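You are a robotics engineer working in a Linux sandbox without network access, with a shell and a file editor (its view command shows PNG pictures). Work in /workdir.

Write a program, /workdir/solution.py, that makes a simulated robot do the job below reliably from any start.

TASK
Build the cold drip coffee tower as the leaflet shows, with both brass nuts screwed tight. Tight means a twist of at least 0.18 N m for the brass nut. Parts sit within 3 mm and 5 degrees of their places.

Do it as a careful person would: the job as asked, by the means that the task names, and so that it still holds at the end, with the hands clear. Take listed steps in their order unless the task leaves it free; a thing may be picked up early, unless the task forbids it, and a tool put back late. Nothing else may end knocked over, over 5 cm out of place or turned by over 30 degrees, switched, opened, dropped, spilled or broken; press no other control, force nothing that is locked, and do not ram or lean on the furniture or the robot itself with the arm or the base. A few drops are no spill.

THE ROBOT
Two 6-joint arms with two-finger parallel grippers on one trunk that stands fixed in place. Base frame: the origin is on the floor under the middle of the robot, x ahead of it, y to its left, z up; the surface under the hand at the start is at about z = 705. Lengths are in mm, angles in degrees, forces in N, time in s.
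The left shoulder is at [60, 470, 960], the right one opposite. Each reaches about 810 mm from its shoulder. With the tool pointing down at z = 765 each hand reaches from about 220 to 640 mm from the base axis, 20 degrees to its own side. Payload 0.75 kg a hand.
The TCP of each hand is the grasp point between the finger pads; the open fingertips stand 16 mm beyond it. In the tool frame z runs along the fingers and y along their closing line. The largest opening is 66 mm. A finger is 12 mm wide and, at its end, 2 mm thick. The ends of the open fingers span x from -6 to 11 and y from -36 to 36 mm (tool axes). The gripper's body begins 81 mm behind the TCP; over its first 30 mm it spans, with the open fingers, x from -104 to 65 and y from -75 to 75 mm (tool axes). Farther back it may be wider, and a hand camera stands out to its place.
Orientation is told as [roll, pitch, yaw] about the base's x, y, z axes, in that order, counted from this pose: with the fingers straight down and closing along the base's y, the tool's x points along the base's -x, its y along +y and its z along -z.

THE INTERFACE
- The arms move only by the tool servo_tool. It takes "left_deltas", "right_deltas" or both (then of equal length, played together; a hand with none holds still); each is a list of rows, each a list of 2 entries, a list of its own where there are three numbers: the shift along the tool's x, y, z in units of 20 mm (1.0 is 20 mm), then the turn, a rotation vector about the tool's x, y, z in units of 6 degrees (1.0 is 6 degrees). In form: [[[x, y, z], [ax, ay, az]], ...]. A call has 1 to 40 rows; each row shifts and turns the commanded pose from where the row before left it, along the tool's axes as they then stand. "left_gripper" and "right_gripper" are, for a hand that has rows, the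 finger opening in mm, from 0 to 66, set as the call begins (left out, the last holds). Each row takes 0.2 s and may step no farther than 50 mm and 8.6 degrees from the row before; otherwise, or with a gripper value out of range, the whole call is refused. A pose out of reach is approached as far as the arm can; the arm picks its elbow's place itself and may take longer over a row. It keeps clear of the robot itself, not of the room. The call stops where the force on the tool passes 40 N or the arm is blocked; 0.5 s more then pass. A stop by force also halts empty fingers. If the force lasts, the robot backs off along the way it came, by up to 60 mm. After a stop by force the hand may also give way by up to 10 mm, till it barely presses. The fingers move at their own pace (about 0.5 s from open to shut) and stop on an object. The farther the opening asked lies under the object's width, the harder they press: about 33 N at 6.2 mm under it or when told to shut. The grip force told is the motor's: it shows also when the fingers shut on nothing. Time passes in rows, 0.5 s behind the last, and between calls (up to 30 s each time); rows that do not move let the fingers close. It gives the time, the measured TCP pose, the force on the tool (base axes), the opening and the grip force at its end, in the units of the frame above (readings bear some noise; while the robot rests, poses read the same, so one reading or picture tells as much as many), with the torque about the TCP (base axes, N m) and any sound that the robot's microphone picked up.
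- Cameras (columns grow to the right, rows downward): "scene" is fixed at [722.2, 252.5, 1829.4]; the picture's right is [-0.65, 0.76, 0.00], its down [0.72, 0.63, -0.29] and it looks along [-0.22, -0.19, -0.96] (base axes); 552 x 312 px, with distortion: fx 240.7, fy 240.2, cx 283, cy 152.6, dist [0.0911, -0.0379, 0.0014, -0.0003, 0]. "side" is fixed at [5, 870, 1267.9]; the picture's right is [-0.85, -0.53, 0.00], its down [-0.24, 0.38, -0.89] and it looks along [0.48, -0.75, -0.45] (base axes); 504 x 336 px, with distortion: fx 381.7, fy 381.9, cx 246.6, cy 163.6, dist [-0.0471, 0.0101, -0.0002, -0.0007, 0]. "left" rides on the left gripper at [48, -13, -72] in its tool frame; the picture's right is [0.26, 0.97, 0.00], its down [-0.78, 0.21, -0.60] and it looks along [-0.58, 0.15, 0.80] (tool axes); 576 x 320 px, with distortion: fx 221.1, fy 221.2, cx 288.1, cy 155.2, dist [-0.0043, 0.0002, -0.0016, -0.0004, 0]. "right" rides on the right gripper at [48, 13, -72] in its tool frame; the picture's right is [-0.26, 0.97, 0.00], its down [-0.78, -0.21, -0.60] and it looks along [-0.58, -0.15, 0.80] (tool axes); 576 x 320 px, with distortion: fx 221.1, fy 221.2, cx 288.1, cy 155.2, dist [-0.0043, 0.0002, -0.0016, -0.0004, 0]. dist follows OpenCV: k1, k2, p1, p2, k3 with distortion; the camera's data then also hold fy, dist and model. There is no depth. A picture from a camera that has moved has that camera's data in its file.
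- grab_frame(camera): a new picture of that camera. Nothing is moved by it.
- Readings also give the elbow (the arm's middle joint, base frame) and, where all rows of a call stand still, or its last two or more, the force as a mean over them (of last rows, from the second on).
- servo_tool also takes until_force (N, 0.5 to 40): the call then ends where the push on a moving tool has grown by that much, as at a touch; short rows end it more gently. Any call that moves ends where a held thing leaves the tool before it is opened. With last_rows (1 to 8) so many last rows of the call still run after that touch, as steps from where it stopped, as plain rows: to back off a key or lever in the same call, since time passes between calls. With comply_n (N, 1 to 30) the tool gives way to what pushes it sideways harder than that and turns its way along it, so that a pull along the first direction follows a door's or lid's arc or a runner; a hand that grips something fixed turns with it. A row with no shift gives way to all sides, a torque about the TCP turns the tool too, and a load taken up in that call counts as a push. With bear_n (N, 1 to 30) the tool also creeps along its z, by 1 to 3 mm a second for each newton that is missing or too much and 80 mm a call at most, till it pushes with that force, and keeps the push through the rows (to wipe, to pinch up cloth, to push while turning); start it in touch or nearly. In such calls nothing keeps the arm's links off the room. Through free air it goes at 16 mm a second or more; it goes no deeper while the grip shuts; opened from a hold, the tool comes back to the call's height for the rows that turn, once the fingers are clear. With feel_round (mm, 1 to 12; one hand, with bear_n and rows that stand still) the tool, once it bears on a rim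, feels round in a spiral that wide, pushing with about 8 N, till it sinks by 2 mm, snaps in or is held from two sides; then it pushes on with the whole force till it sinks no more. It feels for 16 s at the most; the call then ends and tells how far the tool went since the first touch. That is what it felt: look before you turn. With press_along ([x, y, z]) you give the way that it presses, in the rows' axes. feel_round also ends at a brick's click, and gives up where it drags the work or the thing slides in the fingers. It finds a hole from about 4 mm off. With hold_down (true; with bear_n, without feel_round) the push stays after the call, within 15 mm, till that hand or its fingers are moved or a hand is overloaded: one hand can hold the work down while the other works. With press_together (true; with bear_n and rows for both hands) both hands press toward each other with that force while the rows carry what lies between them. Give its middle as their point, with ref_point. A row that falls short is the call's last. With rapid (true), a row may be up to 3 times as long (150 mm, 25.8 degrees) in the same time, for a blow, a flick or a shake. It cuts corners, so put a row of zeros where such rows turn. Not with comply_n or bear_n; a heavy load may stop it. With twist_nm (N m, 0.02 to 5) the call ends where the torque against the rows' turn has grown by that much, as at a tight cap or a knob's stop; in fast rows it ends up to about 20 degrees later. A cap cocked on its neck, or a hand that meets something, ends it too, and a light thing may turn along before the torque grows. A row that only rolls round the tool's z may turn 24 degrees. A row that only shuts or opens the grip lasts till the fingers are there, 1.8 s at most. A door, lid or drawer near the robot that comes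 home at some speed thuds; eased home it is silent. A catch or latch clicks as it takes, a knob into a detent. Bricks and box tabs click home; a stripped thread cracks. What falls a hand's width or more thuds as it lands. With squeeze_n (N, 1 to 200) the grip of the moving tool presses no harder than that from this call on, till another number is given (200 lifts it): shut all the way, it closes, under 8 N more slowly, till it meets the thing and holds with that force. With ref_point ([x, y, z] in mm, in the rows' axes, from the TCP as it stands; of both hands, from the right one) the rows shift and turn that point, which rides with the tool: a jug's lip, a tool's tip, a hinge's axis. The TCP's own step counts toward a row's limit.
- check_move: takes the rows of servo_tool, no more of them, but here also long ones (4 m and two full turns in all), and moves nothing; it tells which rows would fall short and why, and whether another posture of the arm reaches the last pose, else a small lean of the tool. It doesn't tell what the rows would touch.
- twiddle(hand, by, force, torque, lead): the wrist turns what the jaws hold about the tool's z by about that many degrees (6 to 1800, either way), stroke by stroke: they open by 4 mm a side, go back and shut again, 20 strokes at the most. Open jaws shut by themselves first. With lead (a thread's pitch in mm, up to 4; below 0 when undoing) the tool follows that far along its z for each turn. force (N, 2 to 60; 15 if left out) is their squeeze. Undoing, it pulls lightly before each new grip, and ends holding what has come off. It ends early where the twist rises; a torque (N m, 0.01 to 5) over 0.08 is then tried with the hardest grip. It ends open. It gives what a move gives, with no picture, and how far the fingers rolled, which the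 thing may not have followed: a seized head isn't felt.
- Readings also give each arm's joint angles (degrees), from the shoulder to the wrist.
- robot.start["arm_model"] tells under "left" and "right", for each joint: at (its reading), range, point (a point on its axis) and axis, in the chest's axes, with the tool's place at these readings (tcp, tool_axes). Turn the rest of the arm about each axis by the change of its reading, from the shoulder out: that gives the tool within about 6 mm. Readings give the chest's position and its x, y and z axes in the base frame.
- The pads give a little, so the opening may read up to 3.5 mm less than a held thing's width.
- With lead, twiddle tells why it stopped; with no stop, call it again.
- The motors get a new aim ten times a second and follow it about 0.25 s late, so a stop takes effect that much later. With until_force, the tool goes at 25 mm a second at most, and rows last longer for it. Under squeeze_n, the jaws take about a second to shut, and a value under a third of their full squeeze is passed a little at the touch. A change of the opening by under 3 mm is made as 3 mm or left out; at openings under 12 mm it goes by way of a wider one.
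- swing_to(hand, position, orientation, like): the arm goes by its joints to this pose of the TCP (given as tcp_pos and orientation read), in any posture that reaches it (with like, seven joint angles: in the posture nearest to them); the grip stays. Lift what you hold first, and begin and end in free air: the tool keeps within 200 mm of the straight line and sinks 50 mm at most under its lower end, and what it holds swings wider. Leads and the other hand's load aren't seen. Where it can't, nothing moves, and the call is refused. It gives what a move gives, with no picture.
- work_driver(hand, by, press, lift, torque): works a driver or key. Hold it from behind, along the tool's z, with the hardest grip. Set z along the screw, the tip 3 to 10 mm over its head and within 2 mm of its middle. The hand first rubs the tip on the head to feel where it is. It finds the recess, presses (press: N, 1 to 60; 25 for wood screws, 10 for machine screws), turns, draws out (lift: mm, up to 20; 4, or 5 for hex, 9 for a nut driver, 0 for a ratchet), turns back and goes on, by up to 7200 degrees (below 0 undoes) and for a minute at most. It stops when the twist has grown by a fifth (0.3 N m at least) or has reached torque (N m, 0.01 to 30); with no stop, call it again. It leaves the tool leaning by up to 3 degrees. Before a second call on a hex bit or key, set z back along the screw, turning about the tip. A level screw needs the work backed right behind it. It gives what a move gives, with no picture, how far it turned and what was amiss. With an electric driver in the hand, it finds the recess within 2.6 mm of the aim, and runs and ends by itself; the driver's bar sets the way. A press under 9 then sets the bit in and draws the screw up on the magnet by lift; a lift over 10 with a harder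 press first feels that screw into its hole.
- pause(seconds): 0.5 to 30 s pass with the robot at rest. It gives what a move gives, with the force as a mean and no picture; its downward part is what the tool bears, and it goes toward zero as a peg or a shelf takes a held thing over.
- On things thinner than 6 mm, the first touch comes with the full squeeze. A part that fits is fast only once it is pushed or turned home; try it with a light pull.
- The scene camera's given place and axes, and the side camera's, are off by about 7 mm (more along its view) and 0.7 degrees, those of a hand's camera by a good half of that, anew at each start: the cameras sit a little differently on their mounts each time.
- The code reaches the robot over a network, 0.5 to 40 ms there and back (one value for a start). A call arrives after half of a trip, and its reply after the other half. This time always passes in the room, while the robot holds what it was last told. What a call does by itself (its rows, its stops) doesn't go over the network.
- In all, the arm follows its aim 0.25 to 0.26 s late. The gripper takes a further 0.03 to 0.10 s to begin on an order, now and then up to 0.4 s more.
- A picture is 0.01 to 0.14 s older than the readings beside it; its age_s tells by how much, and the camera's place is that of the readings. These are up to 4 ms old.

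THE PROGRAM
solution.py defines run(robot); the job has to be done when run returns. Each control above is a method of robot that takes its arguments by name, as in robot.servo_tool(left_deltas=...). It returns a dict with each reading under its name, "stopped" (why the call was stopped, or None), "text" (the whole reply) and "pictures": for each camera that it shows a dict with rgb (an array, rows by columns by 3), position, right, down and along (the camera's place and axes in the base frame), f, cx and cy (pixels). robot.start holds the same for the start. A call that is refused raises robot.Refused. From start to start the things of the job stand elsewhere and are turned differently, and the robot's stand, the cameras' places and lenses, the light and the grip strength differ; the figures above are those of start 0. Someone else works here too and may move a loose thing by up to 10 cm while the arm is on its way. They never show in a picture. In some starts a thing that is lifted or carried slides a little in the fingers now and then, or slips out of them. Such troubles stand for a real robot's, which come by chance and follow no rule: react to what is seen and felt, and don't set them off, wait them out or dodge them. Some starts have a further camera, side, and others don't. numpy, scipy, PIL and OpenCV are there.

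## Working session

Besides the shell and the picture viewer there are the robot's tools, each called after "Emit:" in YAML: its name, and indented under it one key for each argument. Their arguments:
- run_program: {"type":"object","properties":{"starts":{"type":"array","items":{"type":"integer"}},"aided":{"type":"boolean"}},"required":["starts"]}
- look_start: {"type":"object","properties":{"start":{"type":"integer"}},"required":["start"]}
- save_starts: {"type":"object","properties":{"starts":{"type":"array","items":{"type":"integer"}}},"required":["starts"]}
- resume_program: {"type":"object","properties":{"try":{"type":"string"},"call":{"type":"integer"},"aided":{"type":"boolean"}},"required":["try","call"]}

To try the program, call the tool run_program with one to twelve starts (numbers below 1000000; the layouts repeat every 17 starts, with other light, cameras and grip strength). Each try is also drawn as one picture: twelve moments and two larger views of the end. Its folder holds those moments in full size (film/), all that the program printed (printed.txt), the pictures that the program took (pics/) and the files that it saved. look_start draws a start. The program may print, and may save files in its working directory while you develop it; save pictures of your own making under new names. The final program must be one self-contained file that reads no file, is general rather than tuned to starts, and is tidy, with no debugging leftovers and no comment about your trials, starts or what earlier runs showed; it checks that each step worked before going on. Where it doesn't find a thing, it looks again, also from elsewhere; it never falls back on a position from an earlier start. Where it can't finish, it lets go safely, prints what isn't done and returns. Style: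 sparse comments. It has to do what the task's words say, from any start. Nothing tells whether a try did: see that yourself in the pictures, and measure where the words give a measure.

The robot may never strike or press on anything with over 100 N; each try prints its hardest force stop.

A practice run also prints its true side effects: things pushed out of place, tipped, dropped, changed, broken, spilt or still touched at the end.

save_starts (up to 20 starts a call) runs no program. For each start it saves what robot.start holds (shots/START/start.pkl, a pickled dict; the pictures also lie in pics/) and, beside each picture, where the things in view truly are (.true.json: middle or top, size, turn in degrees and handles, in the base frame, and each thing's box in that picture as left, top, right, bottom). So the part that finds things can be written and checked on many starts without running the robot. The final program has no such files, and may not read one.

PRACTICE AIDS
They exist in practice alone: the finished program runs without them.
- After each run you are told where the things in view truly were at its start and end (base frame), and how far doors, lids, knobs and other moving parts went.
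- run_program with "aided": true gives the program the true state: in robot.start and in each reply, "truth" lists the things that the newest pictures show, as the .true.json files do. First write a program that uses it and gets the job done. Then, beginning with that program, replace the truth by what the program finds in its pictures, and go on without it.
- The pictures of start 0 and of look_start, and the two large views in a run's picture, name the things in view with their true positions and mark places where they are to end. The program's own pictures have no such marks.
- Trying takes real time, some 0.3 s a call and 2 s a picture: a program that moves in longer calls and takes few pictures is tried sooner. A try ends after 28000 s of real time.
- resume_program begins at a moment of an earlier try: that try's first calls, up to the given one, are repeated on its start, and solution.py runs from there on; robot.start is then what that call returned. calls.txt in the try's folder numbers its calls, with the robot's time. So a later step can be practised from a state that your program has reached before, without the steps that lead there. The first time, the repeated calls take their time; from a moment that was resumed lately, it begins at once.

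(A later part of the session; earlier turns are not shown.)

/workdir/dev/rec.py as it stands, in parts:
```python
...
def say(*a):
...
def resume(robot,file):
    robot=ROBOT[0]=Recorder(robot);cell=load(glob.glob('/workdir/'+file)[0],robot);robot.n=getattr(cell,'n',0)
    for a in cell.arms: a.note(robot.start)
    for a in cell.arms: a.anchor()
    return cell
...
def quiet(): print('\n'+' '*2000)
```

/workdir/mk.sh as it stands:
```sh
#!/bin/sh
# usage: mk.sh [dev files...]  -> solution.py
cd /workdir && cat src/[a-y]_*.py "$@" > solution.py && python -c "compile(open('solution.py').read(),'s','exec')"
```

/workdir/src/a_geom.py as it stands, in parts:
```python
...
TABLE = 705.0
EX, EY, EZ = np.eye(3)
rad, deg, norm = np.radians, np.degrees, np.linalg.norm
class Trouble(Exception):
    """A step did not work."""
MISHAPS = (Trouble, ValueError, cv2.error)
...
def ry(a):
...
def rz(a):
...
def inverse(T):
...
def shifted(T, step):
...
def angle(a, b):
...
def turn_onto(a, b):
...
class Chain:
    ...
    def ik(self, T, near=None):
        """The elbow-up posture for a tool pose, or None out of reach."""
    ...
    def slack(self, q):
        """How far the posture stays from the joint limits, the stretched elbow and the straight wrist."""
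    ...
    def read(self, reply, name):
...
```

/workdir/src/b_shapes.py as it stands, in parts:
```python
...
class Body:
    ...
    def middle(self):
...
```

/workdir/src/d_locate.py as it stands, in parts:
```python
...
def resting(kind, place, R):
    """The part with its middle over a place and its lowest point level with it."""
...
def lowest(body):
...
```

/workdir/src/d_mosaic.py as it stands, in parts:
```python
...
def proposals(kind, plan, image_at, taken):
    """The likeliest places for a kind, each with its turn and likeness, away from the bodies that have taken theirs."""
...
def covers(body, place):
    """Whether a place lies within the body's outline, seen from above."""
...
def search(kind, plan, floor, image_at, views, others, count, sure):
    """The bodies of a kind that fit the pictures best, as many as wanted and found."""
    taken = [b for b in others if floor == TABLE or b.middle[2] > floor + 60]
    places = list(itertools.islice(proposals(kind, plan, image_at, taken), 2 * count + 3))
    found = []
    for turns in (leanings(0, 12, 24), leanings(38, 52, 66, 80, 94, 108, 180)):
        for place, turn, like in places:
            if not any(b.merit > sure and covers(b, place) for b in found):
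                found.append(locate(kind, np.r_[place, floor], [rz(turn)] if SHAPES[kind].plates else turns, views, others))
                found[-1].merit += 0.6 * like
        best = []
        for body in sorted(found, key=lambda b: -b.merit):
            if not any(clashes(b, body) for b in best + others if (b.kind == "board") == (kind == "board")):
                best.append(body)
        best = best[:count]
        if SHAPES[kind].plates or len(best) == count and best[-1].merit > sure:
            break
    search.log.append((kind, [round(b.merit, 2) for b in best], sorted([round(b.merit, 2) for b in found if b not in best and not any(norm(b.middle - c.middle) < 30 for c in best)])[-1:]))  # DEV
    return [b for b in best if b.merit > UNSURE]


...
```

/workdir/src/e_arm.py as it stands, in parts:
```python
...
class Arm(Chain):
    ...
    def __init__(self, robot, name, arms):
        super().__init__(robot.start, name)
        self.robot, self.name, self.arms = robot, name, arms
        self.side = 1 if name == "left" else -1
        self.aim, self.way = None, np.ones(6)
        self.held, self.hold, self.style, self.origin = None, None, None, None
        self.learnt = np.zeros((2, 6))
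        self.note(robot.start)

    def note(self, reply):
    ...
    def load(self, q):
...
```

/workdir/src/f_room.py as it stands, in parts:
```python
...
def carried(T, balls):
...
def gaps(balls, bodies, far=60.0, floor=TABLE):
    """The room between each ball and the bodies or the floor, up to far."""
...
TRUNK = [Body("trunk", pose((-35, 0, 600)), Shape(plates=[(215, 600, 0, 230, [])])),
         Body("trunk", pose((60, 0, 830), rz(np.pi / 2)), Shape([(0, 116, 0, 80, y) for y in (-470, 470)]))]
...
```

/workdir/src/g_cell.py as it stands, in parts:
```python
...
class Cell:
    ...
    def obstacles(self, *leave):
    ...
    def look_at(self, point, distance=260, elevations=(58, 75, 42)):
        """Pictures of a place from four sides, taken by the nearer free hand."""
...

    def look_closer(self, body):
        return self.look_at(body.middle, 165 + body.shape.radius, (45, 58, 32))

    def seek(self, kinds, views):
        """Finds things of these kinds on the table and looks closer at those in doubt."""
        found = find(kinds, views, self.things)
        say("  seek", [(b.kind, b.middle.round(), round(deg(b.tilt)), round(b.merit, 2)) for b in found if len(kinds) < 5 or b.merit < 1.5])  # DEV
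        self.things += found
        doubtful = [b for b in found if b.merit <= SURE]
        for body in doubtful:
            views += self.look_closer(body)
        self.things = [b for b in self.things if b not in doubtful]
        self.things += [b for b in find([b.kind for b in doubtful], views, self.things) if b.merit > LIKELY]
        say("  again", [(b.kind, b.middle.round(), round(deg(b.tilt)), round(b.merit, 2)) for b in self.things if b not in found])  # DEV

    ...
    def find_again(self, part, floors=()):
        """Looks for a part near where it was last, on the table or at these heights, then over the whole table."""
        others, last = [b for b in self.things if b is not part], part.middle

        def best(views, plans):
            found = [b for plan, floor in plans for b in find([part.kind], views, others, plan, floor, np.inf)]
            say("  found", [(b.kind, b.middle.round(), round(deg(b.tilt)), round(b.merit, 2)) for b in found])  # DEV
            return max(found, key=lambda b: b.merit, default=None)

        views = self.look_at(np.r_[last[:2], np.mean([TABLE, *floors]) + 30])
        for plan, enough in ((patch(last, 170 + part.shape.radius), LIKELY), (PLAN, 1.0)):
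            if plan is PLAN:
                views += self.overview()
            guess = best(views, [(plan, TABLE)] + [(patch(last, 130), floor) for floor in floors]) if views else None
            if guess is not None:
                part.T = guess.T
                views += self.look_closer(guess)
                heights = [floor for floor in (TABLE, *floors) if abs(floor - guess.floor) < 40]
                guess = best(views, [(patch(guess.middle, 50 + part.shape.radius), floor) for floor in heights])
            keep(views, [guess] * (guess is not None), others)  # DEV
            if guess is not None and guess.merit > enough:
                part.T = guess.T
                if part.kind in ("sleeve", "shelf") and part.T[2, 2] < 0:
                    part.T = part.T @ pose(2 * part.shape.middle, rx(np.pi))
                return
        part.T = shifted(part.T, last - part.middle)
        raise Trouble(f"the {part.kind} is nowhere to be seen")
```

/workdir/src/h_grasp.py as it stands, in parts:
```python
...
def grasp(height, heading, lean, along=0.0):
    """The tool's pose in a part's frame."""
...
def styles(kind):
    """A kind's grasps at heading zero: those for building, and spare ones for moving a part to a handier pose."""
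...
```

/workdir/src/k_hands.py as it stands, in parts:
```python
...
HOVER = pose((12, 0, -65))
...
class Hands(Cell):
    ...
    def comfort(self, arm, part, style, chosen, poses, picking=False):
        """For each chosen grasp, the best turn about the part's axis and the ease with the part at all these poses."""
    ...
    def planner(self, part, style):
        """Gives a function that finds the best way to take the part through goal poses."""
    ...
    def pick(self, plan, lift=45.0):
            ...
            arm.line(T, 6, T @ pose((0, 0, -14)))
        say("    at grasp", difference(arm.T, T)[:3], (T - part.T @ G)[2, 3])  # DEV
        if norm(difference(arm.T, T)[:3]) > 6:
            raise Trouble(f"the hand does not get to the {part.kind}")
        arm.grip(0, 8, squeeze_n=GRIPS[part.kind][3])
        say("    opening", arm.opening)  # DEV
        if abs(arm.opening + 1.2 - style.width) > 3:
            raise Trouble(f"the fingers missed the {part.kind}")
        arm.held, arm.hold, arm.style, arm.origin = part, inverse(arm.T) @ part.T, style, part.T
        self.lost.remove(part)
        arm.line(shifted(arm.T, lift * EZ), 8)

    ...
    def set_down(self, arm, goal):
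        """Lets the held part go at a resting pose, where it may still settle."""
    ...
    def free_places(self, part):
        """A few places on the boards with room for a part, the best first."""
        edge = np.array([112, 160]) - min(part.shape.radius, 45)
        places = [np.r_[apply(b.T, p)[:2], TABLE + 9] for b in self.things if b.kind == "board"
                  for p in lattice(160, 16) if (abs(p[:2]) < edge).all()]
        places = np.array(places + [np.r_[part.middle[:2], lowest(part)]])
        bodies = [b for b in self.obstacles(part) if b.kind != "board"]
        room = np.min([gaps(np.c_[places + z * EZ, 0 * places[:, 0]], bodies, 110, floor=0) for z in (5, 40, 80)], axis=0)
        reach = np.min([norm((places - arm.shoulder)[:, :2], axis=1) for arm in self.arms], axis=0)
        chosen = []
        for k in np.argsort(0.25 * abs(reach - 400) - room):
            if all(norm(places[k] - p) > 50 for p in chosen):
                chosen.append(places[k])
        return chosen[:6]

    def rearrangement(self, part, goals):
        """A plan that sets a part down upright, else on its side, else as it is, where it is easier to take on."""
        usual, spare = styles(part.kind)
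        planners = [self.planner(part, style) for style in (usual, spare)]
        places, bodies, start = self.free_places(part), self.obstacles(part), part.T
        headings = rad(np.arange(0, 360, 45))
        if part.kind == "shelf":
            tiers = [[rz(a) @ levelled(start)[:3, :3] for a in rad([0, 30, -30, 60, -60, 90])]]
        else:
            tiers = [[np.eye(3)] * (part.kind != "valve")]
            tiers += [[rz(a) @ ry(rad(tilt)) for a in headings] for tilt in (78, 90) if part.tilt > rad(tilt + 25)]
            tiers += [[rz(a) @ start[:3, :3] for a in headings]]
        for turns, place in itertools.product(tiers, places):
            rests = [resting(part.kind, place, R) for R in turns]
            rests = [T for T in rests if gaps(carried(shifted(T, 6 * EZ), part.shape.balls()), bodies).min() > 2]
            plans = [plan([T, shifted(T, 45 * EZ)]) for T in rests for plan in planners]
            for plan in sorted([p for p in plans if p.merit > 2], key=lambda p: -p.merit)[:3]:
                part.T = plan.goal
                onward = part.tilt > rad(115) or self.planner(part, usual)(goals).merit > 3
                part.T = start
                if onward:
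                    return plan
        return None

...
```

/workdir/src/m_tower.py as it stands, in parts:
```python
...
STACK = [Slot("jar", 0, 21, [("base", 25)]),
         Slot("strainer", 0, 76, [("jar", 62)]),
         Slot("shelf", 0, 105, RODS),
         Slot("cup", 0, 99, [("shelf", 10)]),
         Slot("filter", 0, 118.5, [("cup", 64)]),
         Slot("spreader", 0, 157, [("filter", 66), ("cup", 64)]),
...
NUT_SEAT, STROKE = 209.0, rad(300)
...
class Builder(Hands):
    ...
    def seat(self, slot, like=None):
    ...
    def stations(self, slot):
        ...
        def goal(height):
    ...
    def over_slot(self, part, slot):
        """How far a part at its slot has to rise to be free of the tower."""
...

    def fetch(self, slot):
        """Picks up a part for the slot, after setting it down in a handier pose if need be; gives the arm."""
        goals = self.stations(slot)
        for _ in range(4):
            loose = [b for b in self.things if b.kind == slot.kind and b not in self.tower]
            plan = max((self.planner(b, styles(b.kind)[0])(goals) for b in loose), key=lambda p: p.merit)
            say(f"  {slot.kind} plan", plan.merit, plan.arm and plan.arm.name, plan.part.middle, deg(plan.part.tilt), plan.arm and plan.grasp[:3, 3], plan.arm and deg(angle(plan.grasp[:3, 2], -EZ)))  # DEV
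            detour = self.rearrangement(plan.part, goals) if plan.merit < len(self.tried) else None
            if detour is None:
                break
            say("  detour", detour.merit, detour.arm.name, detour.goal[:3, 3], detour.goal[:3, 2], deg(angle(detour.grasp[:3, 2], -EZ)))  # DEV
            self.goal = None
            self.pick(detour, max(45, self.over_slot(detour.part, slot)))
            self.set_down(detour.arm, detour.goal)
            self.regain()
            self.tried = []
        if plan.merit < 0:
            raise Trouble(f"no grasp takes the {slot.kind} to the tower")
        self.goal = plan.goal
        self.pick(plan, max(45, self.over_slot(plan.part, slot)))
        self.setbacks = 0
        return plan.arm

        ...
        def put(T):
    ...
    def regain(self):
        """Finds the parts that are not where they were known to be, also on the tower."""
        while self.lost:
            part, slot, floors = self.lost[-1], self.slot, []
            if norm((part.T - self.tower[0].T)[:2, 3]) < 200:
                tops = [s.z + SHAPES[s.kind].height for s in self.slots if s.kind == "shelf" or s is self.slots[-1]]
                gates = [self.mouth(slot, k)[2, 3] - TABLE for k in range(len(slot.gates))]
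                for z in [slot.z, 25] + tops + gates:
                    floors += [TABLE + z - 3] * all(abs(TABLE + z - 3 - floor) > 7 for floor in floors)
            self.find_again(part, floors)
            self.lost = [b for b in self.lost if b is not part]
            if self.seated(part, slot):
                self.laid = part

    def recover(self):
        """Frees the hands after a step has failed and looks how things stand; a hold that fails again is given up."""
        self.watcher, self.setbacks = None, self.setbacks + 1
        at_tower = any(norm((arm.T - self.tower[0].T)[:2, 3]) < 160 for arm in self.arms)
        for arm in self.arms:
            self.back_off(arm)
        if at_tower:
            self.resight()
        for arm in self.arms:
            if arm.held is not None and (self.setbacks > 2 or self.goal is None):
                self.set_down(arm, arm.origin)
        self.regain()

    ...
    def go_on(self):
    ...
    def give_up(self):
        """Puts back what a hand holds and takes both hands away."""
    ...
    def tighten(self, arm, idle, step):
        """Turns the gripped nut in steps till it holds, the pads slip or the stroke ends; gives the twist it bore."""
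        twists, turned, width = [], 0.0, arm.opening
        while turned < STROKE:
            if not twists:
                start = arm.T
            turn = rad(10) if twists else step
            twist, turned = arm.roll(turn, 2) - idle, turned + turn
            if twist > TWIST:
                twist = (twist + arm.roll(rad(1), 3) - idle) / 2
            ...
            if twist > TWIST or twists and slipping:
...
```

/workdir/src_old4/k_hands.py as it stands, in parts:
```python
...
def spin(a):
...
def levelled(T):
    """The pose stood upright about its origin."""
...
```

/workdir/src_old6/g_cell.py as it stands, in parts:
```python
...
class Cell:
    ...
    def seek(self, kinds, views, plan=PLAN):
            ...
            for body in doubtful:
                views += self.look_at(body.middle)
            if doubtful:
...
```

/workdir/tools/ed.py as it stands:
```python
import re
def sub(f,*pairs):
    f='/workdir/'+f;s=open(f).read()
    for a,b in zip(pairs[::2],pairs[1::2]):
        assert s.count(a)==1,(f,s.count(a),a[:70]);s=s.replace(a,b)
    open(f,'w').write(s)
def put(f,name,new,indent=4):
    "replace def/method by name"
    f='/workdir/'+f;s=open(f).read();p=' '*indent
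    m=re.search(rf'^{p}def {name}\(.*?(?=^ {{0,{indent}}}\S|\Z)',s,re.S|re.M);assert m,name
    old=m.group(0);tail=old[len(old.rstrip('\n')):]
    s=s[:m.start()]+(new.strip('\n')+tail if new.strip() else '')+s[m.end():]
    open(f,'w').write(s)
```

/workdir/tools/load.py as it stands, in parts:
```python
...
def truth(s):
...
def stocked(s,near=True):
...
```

```bash
cd /workdir && cat > /tmp/e.py <<'E'
exec(open('tools/ed.py').read())
sub('src/d_mosaic.py','''    taken = [b for b in others if floor == TABLE or b.middle[2] > floor + 60]
    places = list(itertools.islice(proposals(kind, plan, image_at, taken), 2 * count + 3))''','''    places = list(itertools.islice(proposals(kind, plan, image_at, others * (floor == TABLE)), 2 * count + 3))''')
sub('src/g_cell.py','''    def look_closer(self, body):
        return self.look_at(body.middle, 165 + body.shape.radius, (45, 58, 32))

''','','views += self.look_closer(body)','views += self.look_at(body.middle)','views += self.look_closer(guess)','views += self.look_at(guess.middle, 165 + part.shape.radius, (45, 58, 32))')
f='src/k_hands.py'
sub(f,'''        places = np.array(places + [np.r_[part.middle[:2], lowest(part)]])
''','''        places = np.array(places or [np.r_[part.middle[:2], TABLE]])
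''')
put(f,'rearrangement','''
    def rests(self, part):
        """Groups of poses in which a part can be set down: upright, else on its side, else turned as it is."""
        R, headings = part.T[:3, :3], rad(np.arange(0, 360, 45))
        if part.kind == "shelf":
            tiers = [[rz(a) @ levelled(part.T)[:3, :3] for a in rad([0, 30, -30, 60, -60, 90])]]
        else:
            tiers = [[np.eye(3)] * (part.kind != "valve")] + [[rz(a) @ M for a in headings] for M in (ry(1.36), ry(1.57), R)]
        bodies, balls = self.obstacles(part), part.shape.balls()
        for turns, place in itertools.product(tiers, self.free_places(part)):
            poses = [resting(part.kind, place, R) for R in turns]
            yield [T for T in poses if gaps(carried(shifted(T, 6 * EZ), balls), bodies).min() > 2]

    def rearrangement(self, part, goals):
        """A plan that sets a part down where it is easier to take on to the goals, if there is one."""
        start, (usual, spare) = part.T, styles(part.kind)
        planners = [self.planner(part, style) for style in (usual, spare)]
        for poses in self.rests(part):
            plans = [plan([T, shifted(T, 45 * EZ)]) for T in poses for plan in planners]
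            for plan in sorted([p for p in plans if p.merit > 2], key=lambda p: -p.merit)[:3]:
                part.T = plan.goal
                onward = part.tilt > rad(115) or self.planner(part, usual)(goals).merit > 3
                part.T = start
                if onward:
                    return plan
        return None

    def put_aside(self, arm):
        """Sets the held part down on a free place."""
        style = arm.style._replace(grasps=[inverse(arm.hold)])
        for T in itertools.chain.from_iterable(self.rests(arm.held)):
            (turn,), (merit,) = self.comfort(arm, arm.held, style, [0], [T, shifted(T, 45 * EZ)])
            if merit > 0:
                return self.set_down(arm, T @ spin(turn))
        raise Trouble(f"there is no place for the {arm.held.kind}")
''')
sub(f,'arm.held, arm.hold, arm.style, arm.origin = part, inverse(arm.T) @ part.T, style, part.T','arm.held, arm.hold, arm.style = part, inverse(arm.T) @ part.T, style')
sub('src/e_arm.py','self.held, self.hold, self.style, self.origin = None, None, None, None','self.held, self.hold, self.style = None, None, None')
f='src/m_tower.py'
s=open(f).read().replace('self.set_down(arm, arm.origin)','self.put_aside(arm)');open(f,'w').write(s)
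sub(f,'turn = rad(10) if twists else step','turn = min(rad(10) if twists else step, STROKE - turned + rad(5))')
put(f,'fetch','''
    def fetch(self, slot):
        """Picks up a part for the slot, after setting it down in a handier pose if need be; gives the arm."""
        goals = self.stations(slot)
        for _ in range(4):
            loose = [b for b in self.things if b.kind == slot.kind and b not in self.tower]
            plan = max((self.planner(b, styles(b.kind)[0])(goals) for b in loose), key=lambda p: p.merit)
            say(f"  {slot.kind} plan", plan.merit, plan.arm and plan.arm.name, plan.part.middle, deg(plan.part.tilt), plan.arm and plan.grasp[:3, 3], plan.arm and deg(angle(plan.grasp[:3, 2], -EZ)))  # DEV
            detour = self.rearrangement(plan.part, goals) if plan.merit < len(self.tried) else None
            if detour is None and plan.merit < 0:
                break
            say("  detour", detour and (detour.merit, detour.arm.name, detour.goal[:3, 3], detour.goal[:3, 2], deg(angle(detour.grasp[:3, 2], -EZ)))) if detour else 0  # DEV
            self.goal = None if detour else plan.goal
            self.pick(detour or plan, max(45, self.over_slot(plan.part, slot)))
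            self.setbacks = 0
            if detour is None:
                return plan.arm
            self.set_down(detour.arm, detour.goal)
            self.tried = []
            self.regain()
        raise Trouble(f"no grasp takes the {slot.kind} to the tower")
''')
E
python /tmp/e.py && ./mk.sh dev/rec.py dev/full.py && cat > tools/tplan.py <<'E'
exec(open('tools/load.py').read())
for s in map(int,sys.argv[1:]):
    c=stocked(s);t0=time.time();o=f'{s}:'
    for slot in STACK:
        goals=c.stations(slot);loose=[b for b in c.things if b.kind==slot.kind and b not in c.tower]
        p=max((c.planner(b,styles(b.kind)[0])(goals) for b in loose),key=lambda p:p.merit)
        o+=f' {slot.kind[:3]} {p.merit:.0f}'+(f'{p.arm.name[0]}{deg(angle(p.grasp[:3,2],-EZ)):.0f}' if p.arm else '')
        if p.merit<1:
            d=c.rearrangement(p.part,goals);o+=f' [detour {d and (round(d.merit),d.arm.name,d.goal[:3,3],d.goal[:3,2],d.grasp[:3,2])}]'
        p.part.T=c.seat(slot);c.tower.append(p.part);c.slots.append(slot)
    print(o,f'{time.time()-t0:.0f}s',flush=True)
E
(python tools/tplan.py 9 0 1 2 3 4 5 6 7 > /tmp/a.txt 2>&1 &  python tools/tplan.py 8 10 11 12 13 14 15 16 > /tmp/b.txt 2>&1; wait); cat /tmp/a.txt /tmp/b.txt
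```

```text
9: jar 14l35 str 13l35 she 9r10 cup 14l35 fil 12l35 spr 14l28 sle 15r42 sle 14r42 she -99 [detour None] nut 15r20 nut 14r20 tan 14l60 val 13r35 lid 13r28 4s
0: jar 14l35 str 13l35 she 9r5 cup 14l35 fil 12l35 spr 14l28 sle 14r42 sle 14r42 she 7r0 nut 13r20 nut 10r28 tan 15l35 val 13r35 lid 13r28 5s
1: jar 14l35 str 13l35 she 14r20 cup 14l35 fil 12l35 spr 14l28 sle 14r42 sle 14r42 she 14r10 nut 13r20 nut 13r20 tan 15l35 val 13r35 lid 13r28 5s
2: jar 14l35 str 13l35 she 9r5 cup 14l35 fil 12l35 spr 14l28 sle 14r42 sle 14r42 she 7r10 nut 12r20 nut 6r35 tan 15l35 val 13r35 lid 13r28 4s
3: jar 14l35 str 13l35 she 10r5 cup 14l35 fil 12l35 spr 13l42 sle 15r42 sle 14r42 she 11r0 nut 12r20 nut 10r20 tan 15l35 val 13r35 lid 13r35 6s
4: jar 14l35 str 13l35 she 10r5 cup 14l35 fil 12l35 spr 13l60 sle 14r42 sle 14r42 she 11r0 nut 13r20 nut 11r20 tan 15l35 val 13r35 lid 13r35 6s
5: jar 14l35 str 13l35 she 14r30 cup 14l35 fil 12l35 spr 14l28 sle 14r42 sle 14r42 she 11r0 nut 12r20 nut 12r20 tan 15l35 val 13r35 lid 13r28 6s
6: jar 14l35 str 13l35 she 14r35 cup 14l60 fil 12l35 spr 14l28 sle 15r42 sle 14r42 she 10r15 nut 12r35 nut 9r28 tan 15l35 val 13r35 lid 13r28 5s
7: jar 14l35 str 13l35 she 10r5 cup 14l35 fil 12l35 spr 14l28 sle 14r42 sle 14r42 she 9r0 nut 13r20 nut 11r35 tan 15l35 val 13r35 lid 13r28 6s
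8: jar 14l35 str 13l35 she 10r5 cup 14l50 fil 12l35 spr 14l28 sle 14r42 sle 14r42 she 10r0 nut 13r20 nut 13r20 tan 15l35 val 13r35 lid 13r50 6s
10: jar -25l90 [detour (5, 'left', array([416.8 , 387.6 , 741.87]), array([0.98, 0.  , 0.21]), array([0.64, 0.64, 0.42]))] str 13l35 she 9r35 cup 14l60 fil 12l35 spr 14l28 sle 15r42 sle 14r42 she 10r5 nut 13r28 nut 5r20 tan 15l35 val 13r35 lid 13r28 5s
11: jar 14l35 str 13l35 she 14r30 cup 14l35 fil 12l35 spr 14l28 sle 15r42 sle 15r42 she 8r0 nut 13r20 nut 14r0 tan 15l35 val 13r35 lid 13r28 5s
12: jar 14l35 str 13l35 she 14r30 cup 14l35 fil 12l35 spr 14l28 sle 15r42 sle 14r42 she 10r15 nut 13r42 nut 13r20 tan 15l35 val 13l28 lid 13r42 6s
13: jar 14l35 str 13l35 she 10r5 cup 14l35 fil 12l35 spr 14l35 sle 15r42 sle 14r42 she 11r0 nut 12r20 nut 9r20 tan 15l35 val 13r35 lid 13r42 6s
14: jar 14r35 str 13l35 she 10r5 cup 14l35 fil 12l35 spr 14l28 sle 14r42 sle 14r42 she 11r0 nut 14r0 nut 4r20 tan 15l35 val 13r35 lid 13r28 6s
15: jar 14l35 str 13l35 she 10r5 cup 14l35 fil 12l35 spr 14l28 sle 14r42 sle 14r42 she 11r0 nut 13r20 nut 13r20 tan 15l35 val 13r35 lid 13r28 6s
16: jar 14l35 str 13l35 she 14r25 cup 14l35 fil 12l35 spr 11l28 sle 14r42 sle 14r42 she 11r0 nut 13r20 nut 11r20 tan 15l35 val 13r35 lid 13r28 6s
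```

```bash
cd /workdir && cat > /tmp/k.py <<'E'
exec(open('tools/load.py').read())
c=stocked(10);print([(b.kind,b.middle.round(),round(deg(b.tilt)),b.T[:3,2].round(1)) for b in c.things])
print([(t['name'],t['centre'],t['tilt']) for t in truth(10) if 'jar' in t['name']])
jar=[b for b in c.things if b.kind=='jar'][0];st=styles('jar')[0];a=c.arms[0]
print(c.comfort(a,jar,st,range(12),[jar.T,shifted(jar.T,45*EZ)],True)[1]);print(c.comfort(a,jar,st,range(12),c.stations(STACK[0]))[1])
c=stocked(9)
for slot in STACK[:8]:
    b=min([b for b in c.things if b.kind==slot.kind and b not in c.tower],key=lambda b:b.middle[0]);b.T=c.seat(slot);c.tower.append(b);c.slots.append(slot)
sh=[b for b in c.things if b.kind=='shelf' and b not in c.tower][0];st=styles('shelf')[1];a=c.arms[1]
print(c.comfort(a,sh,st,range(len(st.grasps)),[sh.T,shifted(sh.T,45*EZ)],True)[1].reshape(-1,6))
for k in range(0,54,6):
    for t in st.turns:
        T=sh.T@spin(t)@st.grasps[k];q=a.ik(T);print(k//6*5,deg(t),T[:3,2],q is not None and deg(a.slack(q)),[a.ik(X) is not None and deg(a.slack(a.ik(X))).round() for X in (T@HOVER,shifted(T,45*EZ))])
print(c.free_places(sh))
E
python /tmp/k.py
```

```text
[('board', array([495., 404., 709.]), 0, array([-0., -0.,  1.])), ('board', array([ 496., -225.,  708.]), 0, array([0., 0., 1.])), ('base', array([361.,  10., 816.]), 0, array([ 0., -0.,  1.])), ('tank', array([495., 244., 743.]), 0, array([ 0., -0.,  1.])), ('cup', array([624., 593., 733.]), 86, array([-0. ,  1. ,  0.1])), ('jar', array([721., 658., 735.]), 94, array([ 0.1, -1. , -0.1])), ('lid', array([ 337., -202.,  722.]), 0, array([0., 0., 1.])), ('spreader', array([415., 532., 720.]), 12, array([-0. ,  0.2,  1. ])), ('strainer', array([505., 521., 723.]), 0, array([0., 0., 1.])), ('filter', array([307., 375.,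 744.]), 16, array([-0.3,  0. ,  1. ])), ('shelf', array([ 535., -225.,  718.]), 0, array([0., 0., 1.])), ('shelf', array([ 664., -281.,  719.]), 0, array([-0., -0.,  1.])), ('sleeve', array([ 456., -140.,  756.]), 0, array([0., 0., 1.])), ('sleeve', array([ 457., -255.,  756.]), 0, array([-0.,  0.,  1.])), ('valve', array([ 371., -151.,  764.]), 0, array([0., 0., 1.])), ('nut', array([ 378., -320.,  722.]), 0, array([-0.,  0.,  1.])), ('nut', array([ 316., -126.,  715.]), 16, array([-0.3, -0. ,  1. ]))]
[('amber jar', [645.0, 175.0, 736.0], 0), ('jar strainer', [507.0, 522.0, 722.0], 0)]
[-98.27 -98.21 -98.21 -98.25 -98.31 -98.37 -98.44 -98.51 -98.61 -14.55  -7.93   2.62]
[ 10.59   9.89  14.78  14.77   4.74  14.38  14.36  14.32  14.28  12.34  -5.25 -25.11]
[[-98.92 -98.88 -98.85 -98.92 -98.88 -98.85]
 [-98.92 -98.9  -98.88 -98.92 -98.86 -98.82]
 [-98.92 -98.91 -98.92 -98.92 -98.84 -98.78]
 [-98.92 -98.93 -98.9  -98.92 -98.83 -98.75]
 [-98.92 -98.95 -98.86 -98.92 -98.81 -98.72]
 [-98.92   8.13 -98.84 -98.92 -98.8  -98.69]
 [ 10.52   9.76   8.99  10.32   8.2  -98.67]
 [  9.39   8.64   7.87   9.18   8.18 -98.64]
 [  8.29   7.58   6.82   8.09   7.11 -98.62]]
0 0.0 [-0.2  -0.   -0.98] False [False, False]
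0 180.0 [-0.2  -0.   -0.98] False [False, False]
5 0.0 [-0.28 -0.03 -0.96] False [False, False]
5 180.0 [-0.11  0.02 -0.99] False [False, False]
10 0.0 [-0.36 -0.05 -0.93] False [False, False]
10 180.0 [-0.03  0.04 -1.  ] False [False, False]
15 0.0 [-0.44 -0.07 -0.9 ] False [False, False]
15 180.0 [ 0.06  0.06 -1.  ] False [False, False]
20 0.0 [-0.51 -0.09 -0.86] False [False, False]
20 180.0 [ 0.14  0.08 -0.99] False [np.float64(-1.0), False]
25 0.0 [-0.58 -0.11 -0.81] False [False, False]
25 180.0 [ 0.22  0.1  -0.97] -1.0050464900146936 [np.float64(12.0), np.float64(4.0)]
30 0.0 [-0.65 -0.13 -0.75] False [False, False]
30 180.0 [ 0.3   0.12 -0.95] 4.946695669428832 [np.float64(17.0), np.float64(10.0)]
35 0.0 [-0.71 -0.14 -0.69] False [False, False]
35 180.0 [ 0.38  0.14 -0.91] 8.700808561977938 [np.float64(21.0), np.float64(14.0)]
40 0.0 [-0.76 -0.16 -0.63] False [False, False]
40 180.0 [ 0.46  0.15 -0.87] 11.296841951804078 [np.float64(15.0), np.float64(17.0)]
[array([423.58, 300.9 , 714.  ]), array([447.39, 362.42, 714.  ]), array([473.19, 310.82, 714.  ]), array([510.9 , 354.47, 714.  ]), array([433.5 , 251.28, 714.  ]), array([518.83, 288.98, 714.  ])]
```

```bash
cd /workdir && cat > /tmp/e.py <<'E'
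exec(open('tools/ed.py').read())
f='src/k_hands.py'
sub(f,'''        reach = np.min([norm((places - arm.shoulder)[:, :2], axis=1) for arm in self.arms], axis=0)
        chosen = []
        for k in np.argsort(0.25 * abs(reach - 400) - room):
            if all(norm(places[k] - p) > 50 for p in chosen):
                chosen.append(places[k])
        return chosen[:6]
''','''        chosen = []
        for count, arm in zip((5, 8), sorted(self.arms, key=lambda arm: norm(arm.shoulder - part.middle))):
            reach = norm((places - arm.shoulder)[:, :2], axis=1)
            for k in np.argsort(0.25 * abs(reach - 400) + np.maximum(reach - 560, 0) - room):
                if len(chosen) < count and all(norm(places[k] - p) > 50 for p in chosen):
                    chosen.append(places[k])
        return chosen
''')
E
python /tmp/e.py; python tools/tplan.py 9; (python tools/tfind.py 10 0 1 2 3 4 5 6 7 > /tmp/a.txt 2>&1 &  python tools/tfind.py 8 9 11 12 13 14 15 16 > /tmp/b.txt 2>&1; wait); cat /tmp/a.txt /tmp/b.txt
```

```text
9: jar 14l35 str 13l35 she 9r10 cup 14l35 fil 12l35 spr 14l28 sle 15r42 sle 14r42 she -99 [detour (8, 'right', array([ 608.99, -397.7 ,  714.  ]), array([-0., -0.,  1.]), array([-0.  , -0.5 , -0.87]))] nut 15r20 nut 14r20 tan 14l60 val 13r35 lid 13r28 4s
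10: 17 25s cup[e1 t90-4 s0.53] spreader[e0 t21-9 s0.83] | boa 1.75/0.96 bas 1.71/0.78 tan 1.64/0.68 cup 1.20/0.37 jar 1.24/1.04 lid 1.92/0.00 spr 1.85/1.32 str 1.83/1.27 fil 1.82/0.98 she 1.73/0.79 sle 1.56/1.09 val 1.54/1.06 nut 1.62/0.84
0: 17 26s shelf[e0 t0+3 s0.81] | boa 1.88/0.91 bas 1.82/0.89 tan 1.63/0.78 cup 1.73/0.30 jar 1.57/1.10 lid 1.85/0.69 spr 1.91/1.34 str 1.66/1.33 fil 1.80/1.04 she 1.88/0.88 sle 1.37/1.22 val 1.38/0.89 nut 1.55/0.44
1: 17 21s | boa 1.64/1.41 bas 1.85/1.03 tan 1.59/0.00 cup 1.55/0.00 jar 1.67/1.03 lid 1.73/0.78 spr 1.92/1.27 str 1.99/1.37 fil 1.68/1.26 she 1.87/0.90 sle 1.55/1.01 val 1.40/0.99 nut 1.63/0.54
2: 17 22s | boa 1.73/1.04 bas 1.84/0.90 tan 1.41/0.75 cup 1.62/0.00 jar 1.70/1.12 lid 1.70/1.20 spr 1.92/1.16 str 1.96/1.28 fil 1.85/1.10 she 1.88/1.02 sle 1.45/0.94 val 1.47/0.97 nut 1.36/0.85
3: 17 25s lid[e0 t19+4 s0.72] | boa 1.78/1.23 bas 1.79/0.88 tan 1.37/0.93 cup 1.59/0.60 jar 1.57/1.11 lid 1.77/0.00 spr 1.88/1.24 str 2.05/1.38 fil 1.84/1.06 she 1.96/1.05 sle 1.60/1.05 val 1.46/1.01 nut 1.59/0.56
4: 17 20s lid[e0 t15+3 s0.72] | boa 1.76/1.27 bas 1.80/0.79 tan 1.61/0.92 cup 1.80/0.00 jar 1.72/1.00 lid 1.44/1.21 spr 1.95/1.17 str 1.86/1.44 fil 1.85/0.91 she 1.87/1.09 sle 1.48/1.08 val 1.53/1.01 nut 1.62/0.75
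5: 17 21s | boa 1.68/1.21 bas 1.81/0.74 tan 1.50/0.75 cup 1.53/0.45 jar 1.51/0.96 lid 1.75/1.23 spr 1.83/1.21 str 1.99/1.30 fil 1.83/1.07 she 1.83/0.87 sle 1.53/1.02 val 1.44/0.99 nut 1.68/0.56
6: 17 27s cup[e3 t90+0 s0.54] | boa 1.70/1.25 bas 1.81/0.67 tan 1.72/0.00 cup 1.33/0.31 jar 1.43/0.99 lid 1.89/1.27 spr 1.92/1.15 str 2.02/1.17 fil 1.46/1.05 she 1.83/0.00 sle 1.52/1.00 val 1.38/1.03 nut 1.56/0.76
7: 17 23s | boa 1.78/1.16 bas 1.82/0.76 tan 1.52/0.66 cup 1.53/0.43 jar 1.43/1.02 lid 1.86/1.17 spr 1.86/1.25 str 1.99/1.31 fil 1.69/1.05 she 1.95/0.80 sle 1.47/1.04 val 1.53/1.03 nut 1.32/0.52
8: 17 19s | boa 1.93/1.28 bas 1.85/0.89 tan 1.67/0.00 cup 1.52/0.38 jar 1.64/1.07 lid 1.81/0.70 spr 1.91/1.33 str 2.03/1.31 fil 1.71/1.09 she 1.94/0.90 sle 1.54/1.03 val 1.42/1.03 nut 1.79/0.77
9: 17 21s | boa 1.64/1.12 bas 1.85/0.84 tan 1.81/1.00 cup 1.80/0.00 jar 1.52/0.97 lid 1.92/1.26 spr 1.91/1.27 str 2.04/1.34 fil 1.80/1.10 she 1.63/1.05 sle 1.52/0.98 val 1.52/0.94 nut 1.65/0.45
11: 17 21s | boa 1.84/1.31 bas 1.83/0.77 tan 1.68/0.77 cup 1.55/0.99 jar 1.60/1.03 lid 1.94/1.23 spr 1.85/1.27 str 1.98/1.41 fil 1.81/1.14 she 1.82/0.84 sle 1.55/0.91 val 1.50/0.93 nut 1.70/0.80
12: 17 23s lid[e0 t14+4 s0.66] | boa 1.50/1.26 bas 1.77/0.75 tan 1.68/0.00 cup 1.69/0.00 jar 1.57/0.93 lid 1.56/0.62 spr 1.93/1.24 str 1.95/1.26 fil 1.68/0.95 she 1.76/0.63 sle 1.40/1.00 val 1.35/1.01 nut 1.49/0.79
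13: 17 20s lid[e0 t23+3 s0.68] | boa 1.91/1.10 bas 1.84/0.86 tan 1.74/0.00 cup 1.76/0.00 jar 1.61/1.02 lid 1.43/0.00 spr 1.77/1.18 str 2.05/1.33 fil 1.84/0.96 she 1.95/0.86 sle 1.52/1.03 val 1.46/1.06 nut 1.46/0.71
14: 17 22s | boa 1.86/1.34 bas 1.78/0.85 tan 1.67/0.00 cup 1.65/0.00 jar 1.69/1.01 lid 1.98/0.80 spr 1.59/1.22 str 1.96/1.31 fil 1.66/1.22 she 1.96/0.66 sle 1.44/1.04 val 1.52/0.97 nut 1.41/0.61
15: 17 22s | boa 1.79/1.21 bas 1.86/0.87 tan 1.55/0.87 cup 1.68/0.00 jar 1.60/1.08 lid 1.69/1.20 spr 1.82/1.29 str 1.99/1.06 fil 1.59/1.03 she 1.94/1.00 sle 1.58/0.99 val 1.49/0.95 nut 1.48/0.51
16: 17 21s nut[e1 t11+4 s0.69] | boa 1.69/1.24 bas 1.82/0.76 tan 1.70/0.00 cup 1.56/0.46 jar 1.60/0.96 lid 1.89/1.19 spr 1.77/1.19 str 2.02/1.33 fil 1.81/1.05 she 1.95/0.86 sle 1.53/1.12 val 1.47/0.97 nut 1.41/0.63
```

```bash
cd /workdir && rm ck/stock*.pkl; cat > tools/tdrop.py <<'E'
exec(open('tools/load.py').read())
rng=np.random.default_rng(int(sys.argv[1]))
LIE={'jar':[90,180],'strainer':[180,90],'cup':[90,180],'filter':[107],'spreader':[180,90],'sleeve':[90],'nut':[180,90,41],'tank':[90,180],'valve':[90],'lid':[180,90],'shelf':[0]}
for s in map(int,sys.argv[2:]):
    c=stocked(s);t0=time.time();o=f'{s}:'
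    for slot in STACK:
        goals=c.stations(slot);part=[b for b in c.things if b.kind==slot.kind and b not in c.tower][0]
        for _ in range(99):
            xy=part.middle[:2]+rng.uniform(0,.5)*(c.tower[0].middle-part.middle)[:2]+rng.normal(size=2)*50;tilt=rng.choice(LIE[slot.kind])
            up=9*any(covers(b,xy) for b in c.things if b.kind=='board');T=resting(slot.kind,np.r_[xy,TABLE+up],rz(rng.uniform(0,7))@ry(rad(tilt)))
            if xy[0]>215 and gaps(carried(shifted(T,6*EZ),part.shape.balls()),c.obstacles(part)).min()>2:break
        part.T=T;o+=f' | {slot.kind[:3]}{tilt}';t1=time.time()
        for k in range(4):
            p=c.planner(part,styles(part.kind)[0])(goals)
            if p.merit>=0: o+=f' ok{p.merit:.0f}/{deg(angle(p.grasp[:3,2],-EZ)):.0f}';break
            d=c.rearrangement(part,goals)
            if not d: o+=f' FAIL{part.middle.round()}';break
            part.T=d.goal;t=round(deg(part.tilt));o+=f' >{t}({d.merit:.0f})'
            if t==78: part.T=resting(part.kind,np.r_[part.middle[:2],714],np.eye(3) if part.shape.height<20 else turn_onto(part.T[:3,2],part.T[:3,2]*[1,1,0])@part.T[:3,:3])
        if time.time()-t1>8:o+=f' {time.time()-t1:.0f}s'
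        part.T=c.seat(slot);c.tower.append(part);c.slots.append(slot)
    print(o,flush=True)
E
(python tools/tdrop.py 1 0 1 2 3 4 5 6 7 > /tmp/a.txt 2>&1 &  python tools/tdrop.py 2 8 9 10 11 12 13 14 15 > /tmp/b.txt 2>&1; wait); cat /tmp/a.txt /tmp/b.txt
```

```text
0: | jar180 >78(14) ok14/42 | str90 ok4/60 | she0 ok9/5 | cup90 ok14/42 | fil107 ok7/60 | spr180 >78(10) ok14/28 | sle90 ok10/60 | sle90 ok8/50 | she0 ok12/0 | nut41 ok13/20 | nut90 ok0/90 | tan180 >78(14) ok14/42 | val90 ok5/90 | lid90 ok13/42
1: | jar180 >78(14) ok14/42 | str90 ok11/60 | she0 ok14/30 | cup90 ok14/42 | fil107 >78(8) ok10/60 | spr90 ok14/75 | sle90 ok10/90 | sle90 >78(9) ok9/50 | she0 ok11/0 | nut41 ok11/42 | nut90 ok14/50 | tan90 ok13/90 | val90 ok0/90 | lid180 >78(10) ok13/28
2: | jar180 >78(14) ok14/50 | str90 ok13/60 | she0 ok8/30 | cup90 ok14/42 | fil107 ok2/90 | spr90 ok13/90 | sle90 FAIL[ 405. -188.  723.] | sle90 ok10/60 | she0 ok11/0 | nut41 ok14/20 | nut180 >78(7) ok13/20 | tan180 >78(14) ok14/42 | val90 ok5/90 | lid90 ok11/50
3: | jar180 >78(14) ok14/42 | str90 ok13/42 | she0 ok14/25 | cup90 >78(10) >78(15) >78(15) >78(15) | fil107 ok2/90 | spr90 ok14/42 | sle90 ok4/90 | sle90 ok9/90 | she0 ok11/0 | nut41 ok10/35 | nut90 ok13/60 | tan90 ok14/90 | val90 ok7/50 | lid90 ok12/90
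4: | jar90 ok5/50 | str90 >78(15) ok13/35 | she0 ok10/5 | cup180 >78(14) ok14/75 | fil107 ok6/60 | spr180 >78(9) ok14/28 | sle90 ok2/90 | sle90 ok4/50 | she0 ok11/0 | nut180 >78(8) ok13/20 | nut41 ok9/20 | tan180 >78(14) ok14/42 | val90 FAIL[ 283. -233.  721.] | lid90 ok13/42
5: | jar180 >78(14) ok12/50 | str180 >78(11) ok13/35 | she0 ok11/5 | cup90 ok13/42 | fil107 ok7/60 | spr180 >78(8) ok14/28 | sle90 ok9/90 | sle90 ok9/50 | she0 ok11/0 | nut90 ok14/60 | nut180 >78(10) ok13/20 | tan90 ok14/50 | val90 ok4/60 | lid90 ok13/42
6: | jar90 ok13/50 | str90 ok13/50 | she0 ok9/25 | cup90 ok13/60 | fil107 ok6/75 | spr90 ok14/42 | sle90 ok6/90 | sle90 >78(11) ok11/75 | she0 ok10/15 | nut90 >78(12) ok13/35 | nut41 ok13/0 | tan90 ok12/90 | val90 ok7/75 | lid180 >78(10) ok13/28
7: | jar180 >78(14) ok4/60 | str180 >78(10) ok13/35 | she0 ok10/5 | cup90 ok13/60 | fil107 ok6/75 | spr180 >78(8) ok14/28 | sle90 ok4/90 | sle90 ok1/90 | she0 ok14/10 | nut180 >78(11) ok13/20 | nut180 >78(7) ok13/20 | tan90 ok14/90 | val90 ok5/50 | lid90 ok13/42
8: | jar90 ok4/60 | str180 >78(11) ok13/35 | she0 ok11/5 | cup180 >78(14) ok14/50 | fil107 >78(5) ok6/75 | spr90 ok8/90 | sle90 ok11/90 | sle90 ok6/60 | she0 ok12/0 | nut41 ok14/20 | nut180 >78(11) ok14/20 | tan180 >78(14) ok14/42 | val90 >78(14) ok8/60 | lid90 ok11/60
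9: | jar90 ok12/60 | str180 >78(9) ok13/35 | she0 ok13/15 | cup180 >78(14) ok14/60 | fil107 ok5/75 | spr180 >78(9) ok14/28 | sle90 ok9/75 | sle90 ok5/90 | she0 ok13/25 | nut90 ok13/50 | nut180 >78(12) ok15/20 | tan90 ok11/60 | val90 ok10/60 | lid90 ok13/35
10: | jar180 >78(10) ok14/42 | str180 >78(9) ok13/35 | she0 ok14/35 | cup90 ok10/75 | fil107 >78(7) ok11/50 | spr90 ok14/60 | sle90 >78(7) ok11/90 | sle90 ok10/50 | she0 ok11/10 | nut180 >78(10) ok13/28 | nut41 ok7/10 | tan90 ok14/60 | val90 ok7/50 | lid180 >78(4) ok13/28
11: | jar90 ok12/50 | str180 >78(10) ok13/35 | she0 ok10/5 | cup90 ok14/50 | fil107 ok1/75 | spr90 ok14/42 | sle90 >78(9) ok2/90 | sle90 ok3/90 | she0 ok11/0 | nut180 >78(10) ok13/20 | nut41 ok15/28 | tan180 >78(14) ok14/42 | val90 ok2/60 | lid180 >78(10) ok13/28
12: | jar90 ok8/50 | str180 >78(10) ok13/35 | she0 ok10/25 | cup180 >78(13) ok14/50 | fil107 ok3/90 | spr180 >78(9) ok14/28 | sle90 FAIL[314. -71. 723.] | sle90 ok0/90 | she0 ok10/15 | nut41 ok14/42 | nut180 >78(10) ok13/20 | tan180 >78(14) ok14/50 | val90 ok0/90 | lid90 >78(10) ok13/28
13: | jar90 ok13/50 | str180 >78(10) ok13/35 | she0 ok10/5 | cup180 >78(14) ok14/50 | fil107 ok6/75 | spr180 >78(9) ok14/28 | sle90 ok8/50 | sle90 ok3/90 | she0 ok10/0 | nut41 ok14/20 | nut90 ok14/90 | tan180 >78(15) ok14/50 | val90 ok3/90 | lid90 ok13/42
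14: | jar90 >78(14) ok2/75 | str90 ok13/35 | she0 ok13/30 | cup90 ok11/75 | fil107 ok6/60 | spr180 >78(9) ok15/20 | sle90 >78(7) ok9/60 | sle90 ok4/60 | she0 ok11/0 | nut41 ok8/75 | nut41 ok4/90 | tan180 >78(14) ok14/42 | val90 ok5/60 | lid180 >78(10) ok13/28
15: | jar90 ok14/50 | str180 >78(11) ok13/35 | she0 ok5/25 | cup180 >78(14) ok14/42 | fil107 FAIL[224.  92. 718.] | spr180 >78(10) ok14/28 | sle90 FAIL[ 340. -183.  723.] | sle90 ok8/90 | she0 ok12/0 | nut90 ok14/50 | nut90 ok14/90 | tan90 ok14/42 | val90 ok1/90 | lid180 >78(10) ok13/28
```

```bash
cd /workdir && cat > /tmp/e.py <<'E'
exec(open('tools/ed.py').read())
sub('src/k_hands.py','''            tiers = [[np.eye(3)] * (part.kind != "valve")] + [[rz(a) @ M for a in headings] for M in (ry(1.36), ry(1.57), R)]
''','''            # A flat part that is let go on its rim, leaning a little, falls onto its foot.
            sides = [ry(rad(78))] * (part.shape.height < 20) + [ry(rad(90)), R]
            tiers = [[np.eye(3)] * (part.kind != "valve")] + [[rz(a) @ side for a in headings] for side in sides]
''')
s=open('tools/tdrop.py').read().replace("if not d: o+=f' FAIL{part.middle.round()}';break","""if not d:
                st=styles(part.kind)[1];o+=f' FAIL{part.middle.round()} first '+str([c.comfort(a,part,st,range(len(st.grasps)),[part.T,shifted(part.T,45*EZ)],True)[1].max().round(1) for a in c.arms])+str([(b.kind,round(gaps(carried(part.T,part.shape.balls()),[b],floor=0).min())) for b in c.obstacles(part) if b.kind!='board' and gaps(carried(part.T,part.shape.balls()),[b],floor=0).min()<40]);break""").replace("print(o,flush=True)","print(s,[x for x in o.split('|') if 'FAIL' in x or 'ok' not in x and ':' not in x or 's' in x[-2:]],flush=True)")
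open('tools/tdrop.py','w').write(s)
E
python /tmp/e.py; (python tools/tdrop.py 1 0 1 2 3 4 5 6 7 > /tmp/a.txt 2>&1 &  python tools/tdrop.py 2 8 9 10 11 12 13 14 15 > /tmp/b.txt 2>&1; wait); cat /tmp/a.txt /tmp/b.txt | sed 's/np.float64//g'
```

```text
Traceback (most recent call last):
  File "/workdir/tools/tdrop.py", line 16, in <module>
    d=c.rearrangement(part,goals)
  File "/workdir/src/k_hands.py", line 144, in rearrangement
    for poses in self.rests(part):
                 ~~~~~~~~~~^^^^^^
  File "/workdir/src/k_hands.py", line 133, in rests
    sides = [ry(rad(78))] * (part.shape.height < 20) + [ry(rad(90)), R]
            ~~~~~~~~~~~~~~^~~~~~~~~~~~~~~~~~~~~~~~~~
TypeError: can't multiply sequence by non-int of type 'numpy.bool'
Traceback (most recent call last):
  File "/workdir/tools/tdrop.py", line 16, in <module>
    d=c.rearrangement(part,goals)
  File "/workdir/src/k_hands.py", line 144, in rearrangement
    for poses in self.rests(part):
                 ~~~~~~~~~~^^^^^^
  File "/workdir/src/k_hands.py", line 133, in rests
    sides = [ry(rad(78))] * (part.shape.height < 20) + [ry(rad(90)), R]
            ~~~~~~~~~~~~~~^~~~~~~~~~~~~~~~~~~~~~~~~~
TypeError: can't multiply sequence by non-int of type 'numpy.bool'
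```

```bash
cd /workdir && cat > /tmp/e.py <<'E'
exec(open('tools/ed.py').read())
sub('src/k_hands.py','sides = [ry(rad(78))] * (part.shape.height < 20) + [ry(rad(90)), R]','sides = [ry(rad(tilt)) for tilt in ((78, 90) if part.shape.height < 20 else (90,))] + [R]')
sub('src/d_mosaic.py','''    places = list(itertools.islice(proposals(kind, plan, image_at, others * (floor == TABLE)), 2 * count + 3))''','''    places = list(itertools.islice(proposals(kind, plan, image_at, others if floor == TABLE else []), 2 * count + 3))''')
sub('src/m_tower.py','''                    floors += [TABLE + z - 3] * all(abs(TABLE + z - 3 - floor) > 7 for floor in floors)
''','''                    if all(abs(TABLE + z - 3 - floor) > 7 for floor in floors):
                        floors.append(TABLE + z - 3)
''')
E
python /tmp/e.py; grep -n '\] \* (' src/*.py | cut -c1-170; (python tools/tdrop.py 1 0 1 2 3 4 5 6 7 > /tmp/a.txt 2>&1 &  python tools/tdrop.py 2 8 9 10 11 12 13 14 15 > /tmp/b.txt 2>&1; wait); cat /tmp/a.txt /tmp/b.txt | sed 's/np.float64//g'
```

```text
src/c_view.py:112:    blur = along @ view.T[:3, :2] * (0.5 * reach / view.K[0, 0])[:, None, None]
src/e_arm.py:46:        learnt = self.learnt[0] * (1 - way) / 2 + self.learnt[1] * (1 + way) / 2
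src/g_cell.py:207:            keep(views, [guess] * (guess is not None), others)  # DEV
src/k_hands.py:134:            tiers = [[np.eye(3)] * (part.kind != "valve")] + [[rz(a) @ side for a in headings] for side in sides]
src/m_tower.py:246:        base, parts = self.tower[0], self.tower + [self.laid] * (self.laid is not None)
src/m_tower.py:497:            reply = self.arms[0].call("servo_tool", **{k: r + [STILL] * (longest - len(r)) for k, r in rows.items()})
0 []
1 []
2 [" sle90 FAIL[ 405. -188.  723.] first [(-98.2), (0.5)][('valve', 11), ('socket', 1), ('socket', 6)] "]
3 []
4 [" val90 FAIL[ 283. -233.  721.] first [(-98.2), (0.6)][('lid', 9), ('socket', 33), ('socket', 24)] "]
5 []
6 []
7 []
8 []
9 []
10 []
11 []
12 [" sle90 FAIL[314. -71. 723.] first [(-8.9), (-1.9)][('base', 13), ('lid', 34), ('valve', 13), ('socket', 6), ('socket', 8)] "]
13 []
14 []
15 [" fil107 FAIL[224.  92. 718.] first [(0.2), (-8.0)][('base', 29), ('trunk', 20)] ", " sle90 FAIL[ 340. -183.  723.] first [(-10.5), (-3.2)][('sleeve', 16), ('valve', 10), ('socket', 11), ('socket', 5)] "]
```

```bash
cd /workdir && cat > /tmp/e.py <<'E'
exec(open('tools/ed.py').read())
sub('src/k_hands.py','p.merit > 2]','p.merit > 0]')
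sub('dev/rec.py',"""    for a in cell.arms: a.note(robot.start)
""","""    for k,v in dict(tried=[],goal=None,setbacks=0).items(): cell.__dict__.setdefault(k,v)
    cell.fixtures=list(TRUNK)+[f for f in cell.fixtures if f.kind in('clutter','socket')]
    for a in cell.arms: a.note(robot.start)
""")
E
python /tmp/e.py; grep -E "checkpoint" runs/028_start29/printed.txt; cat > dev/r1.py <<'E'
def run(robot):
    cell=resume(robot,'runs/028_start29/ck_9.pkl')
    try: cell.go_on();print('DONE',ROBOT[0].t)
    except MISHAPS as t: traceback.print_exc(file=sys.stdout);cell.give_up();print('GAVE UP',t)
    except Exception: traceback.print_exc(file=sys.stdout)
    quiet()
E
./mk.sh dev/rec.py dev/r1.py; sed -n 450,468p runs/028_start29/calls.txt | cut -c1-150
```

```text
== checkpoint stock call 57 t 107 cpu 37
== checkpoint near call 82 t 188 cpu 38
== checkpoint 1 call 109 t 234 cpu 41
== checkpoint 2 call 135 t 289 cpu 47
== checkpoint 3 call 178 t 362 cpu 52
== checkpoint 4 call 209 t 414 cpu 55
== checkpoint 5 call 278 t 516 cpu 72
== checkpoint 6 call 362 t 627 cpu 92
== checkpoint 7 call 393 t 680 cpu 95
== checkpoint 8 call 427 t 738 cpu 99
== checkpoint 9 call 456 t 785 cpu 104
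== checkpoint 10 call 757 t 1284 cpu 139
450 774.8 s grab_frame
451 776.4 s servo_tool
452 778.1 s servo_tool
453 778.2 s grab_frame
454 778.2 s grab_frame
455 784.1 s servo_tool
456 784.8 s swing_to
457 786.1 s servo_tool
458 791.1 s servo_tool
459 791.9 s servo_tool
460 791.9 s grab_frame
461 793.6 s servo_tool
462 795.0 s servo_tool
463 797.9 s servo_tool
464 799.8 s servo_tool
465 802.6 s servo_tool
466 803.4 s swing_to
467 804.1 s swing_to
468 804.8 s swing_to
```

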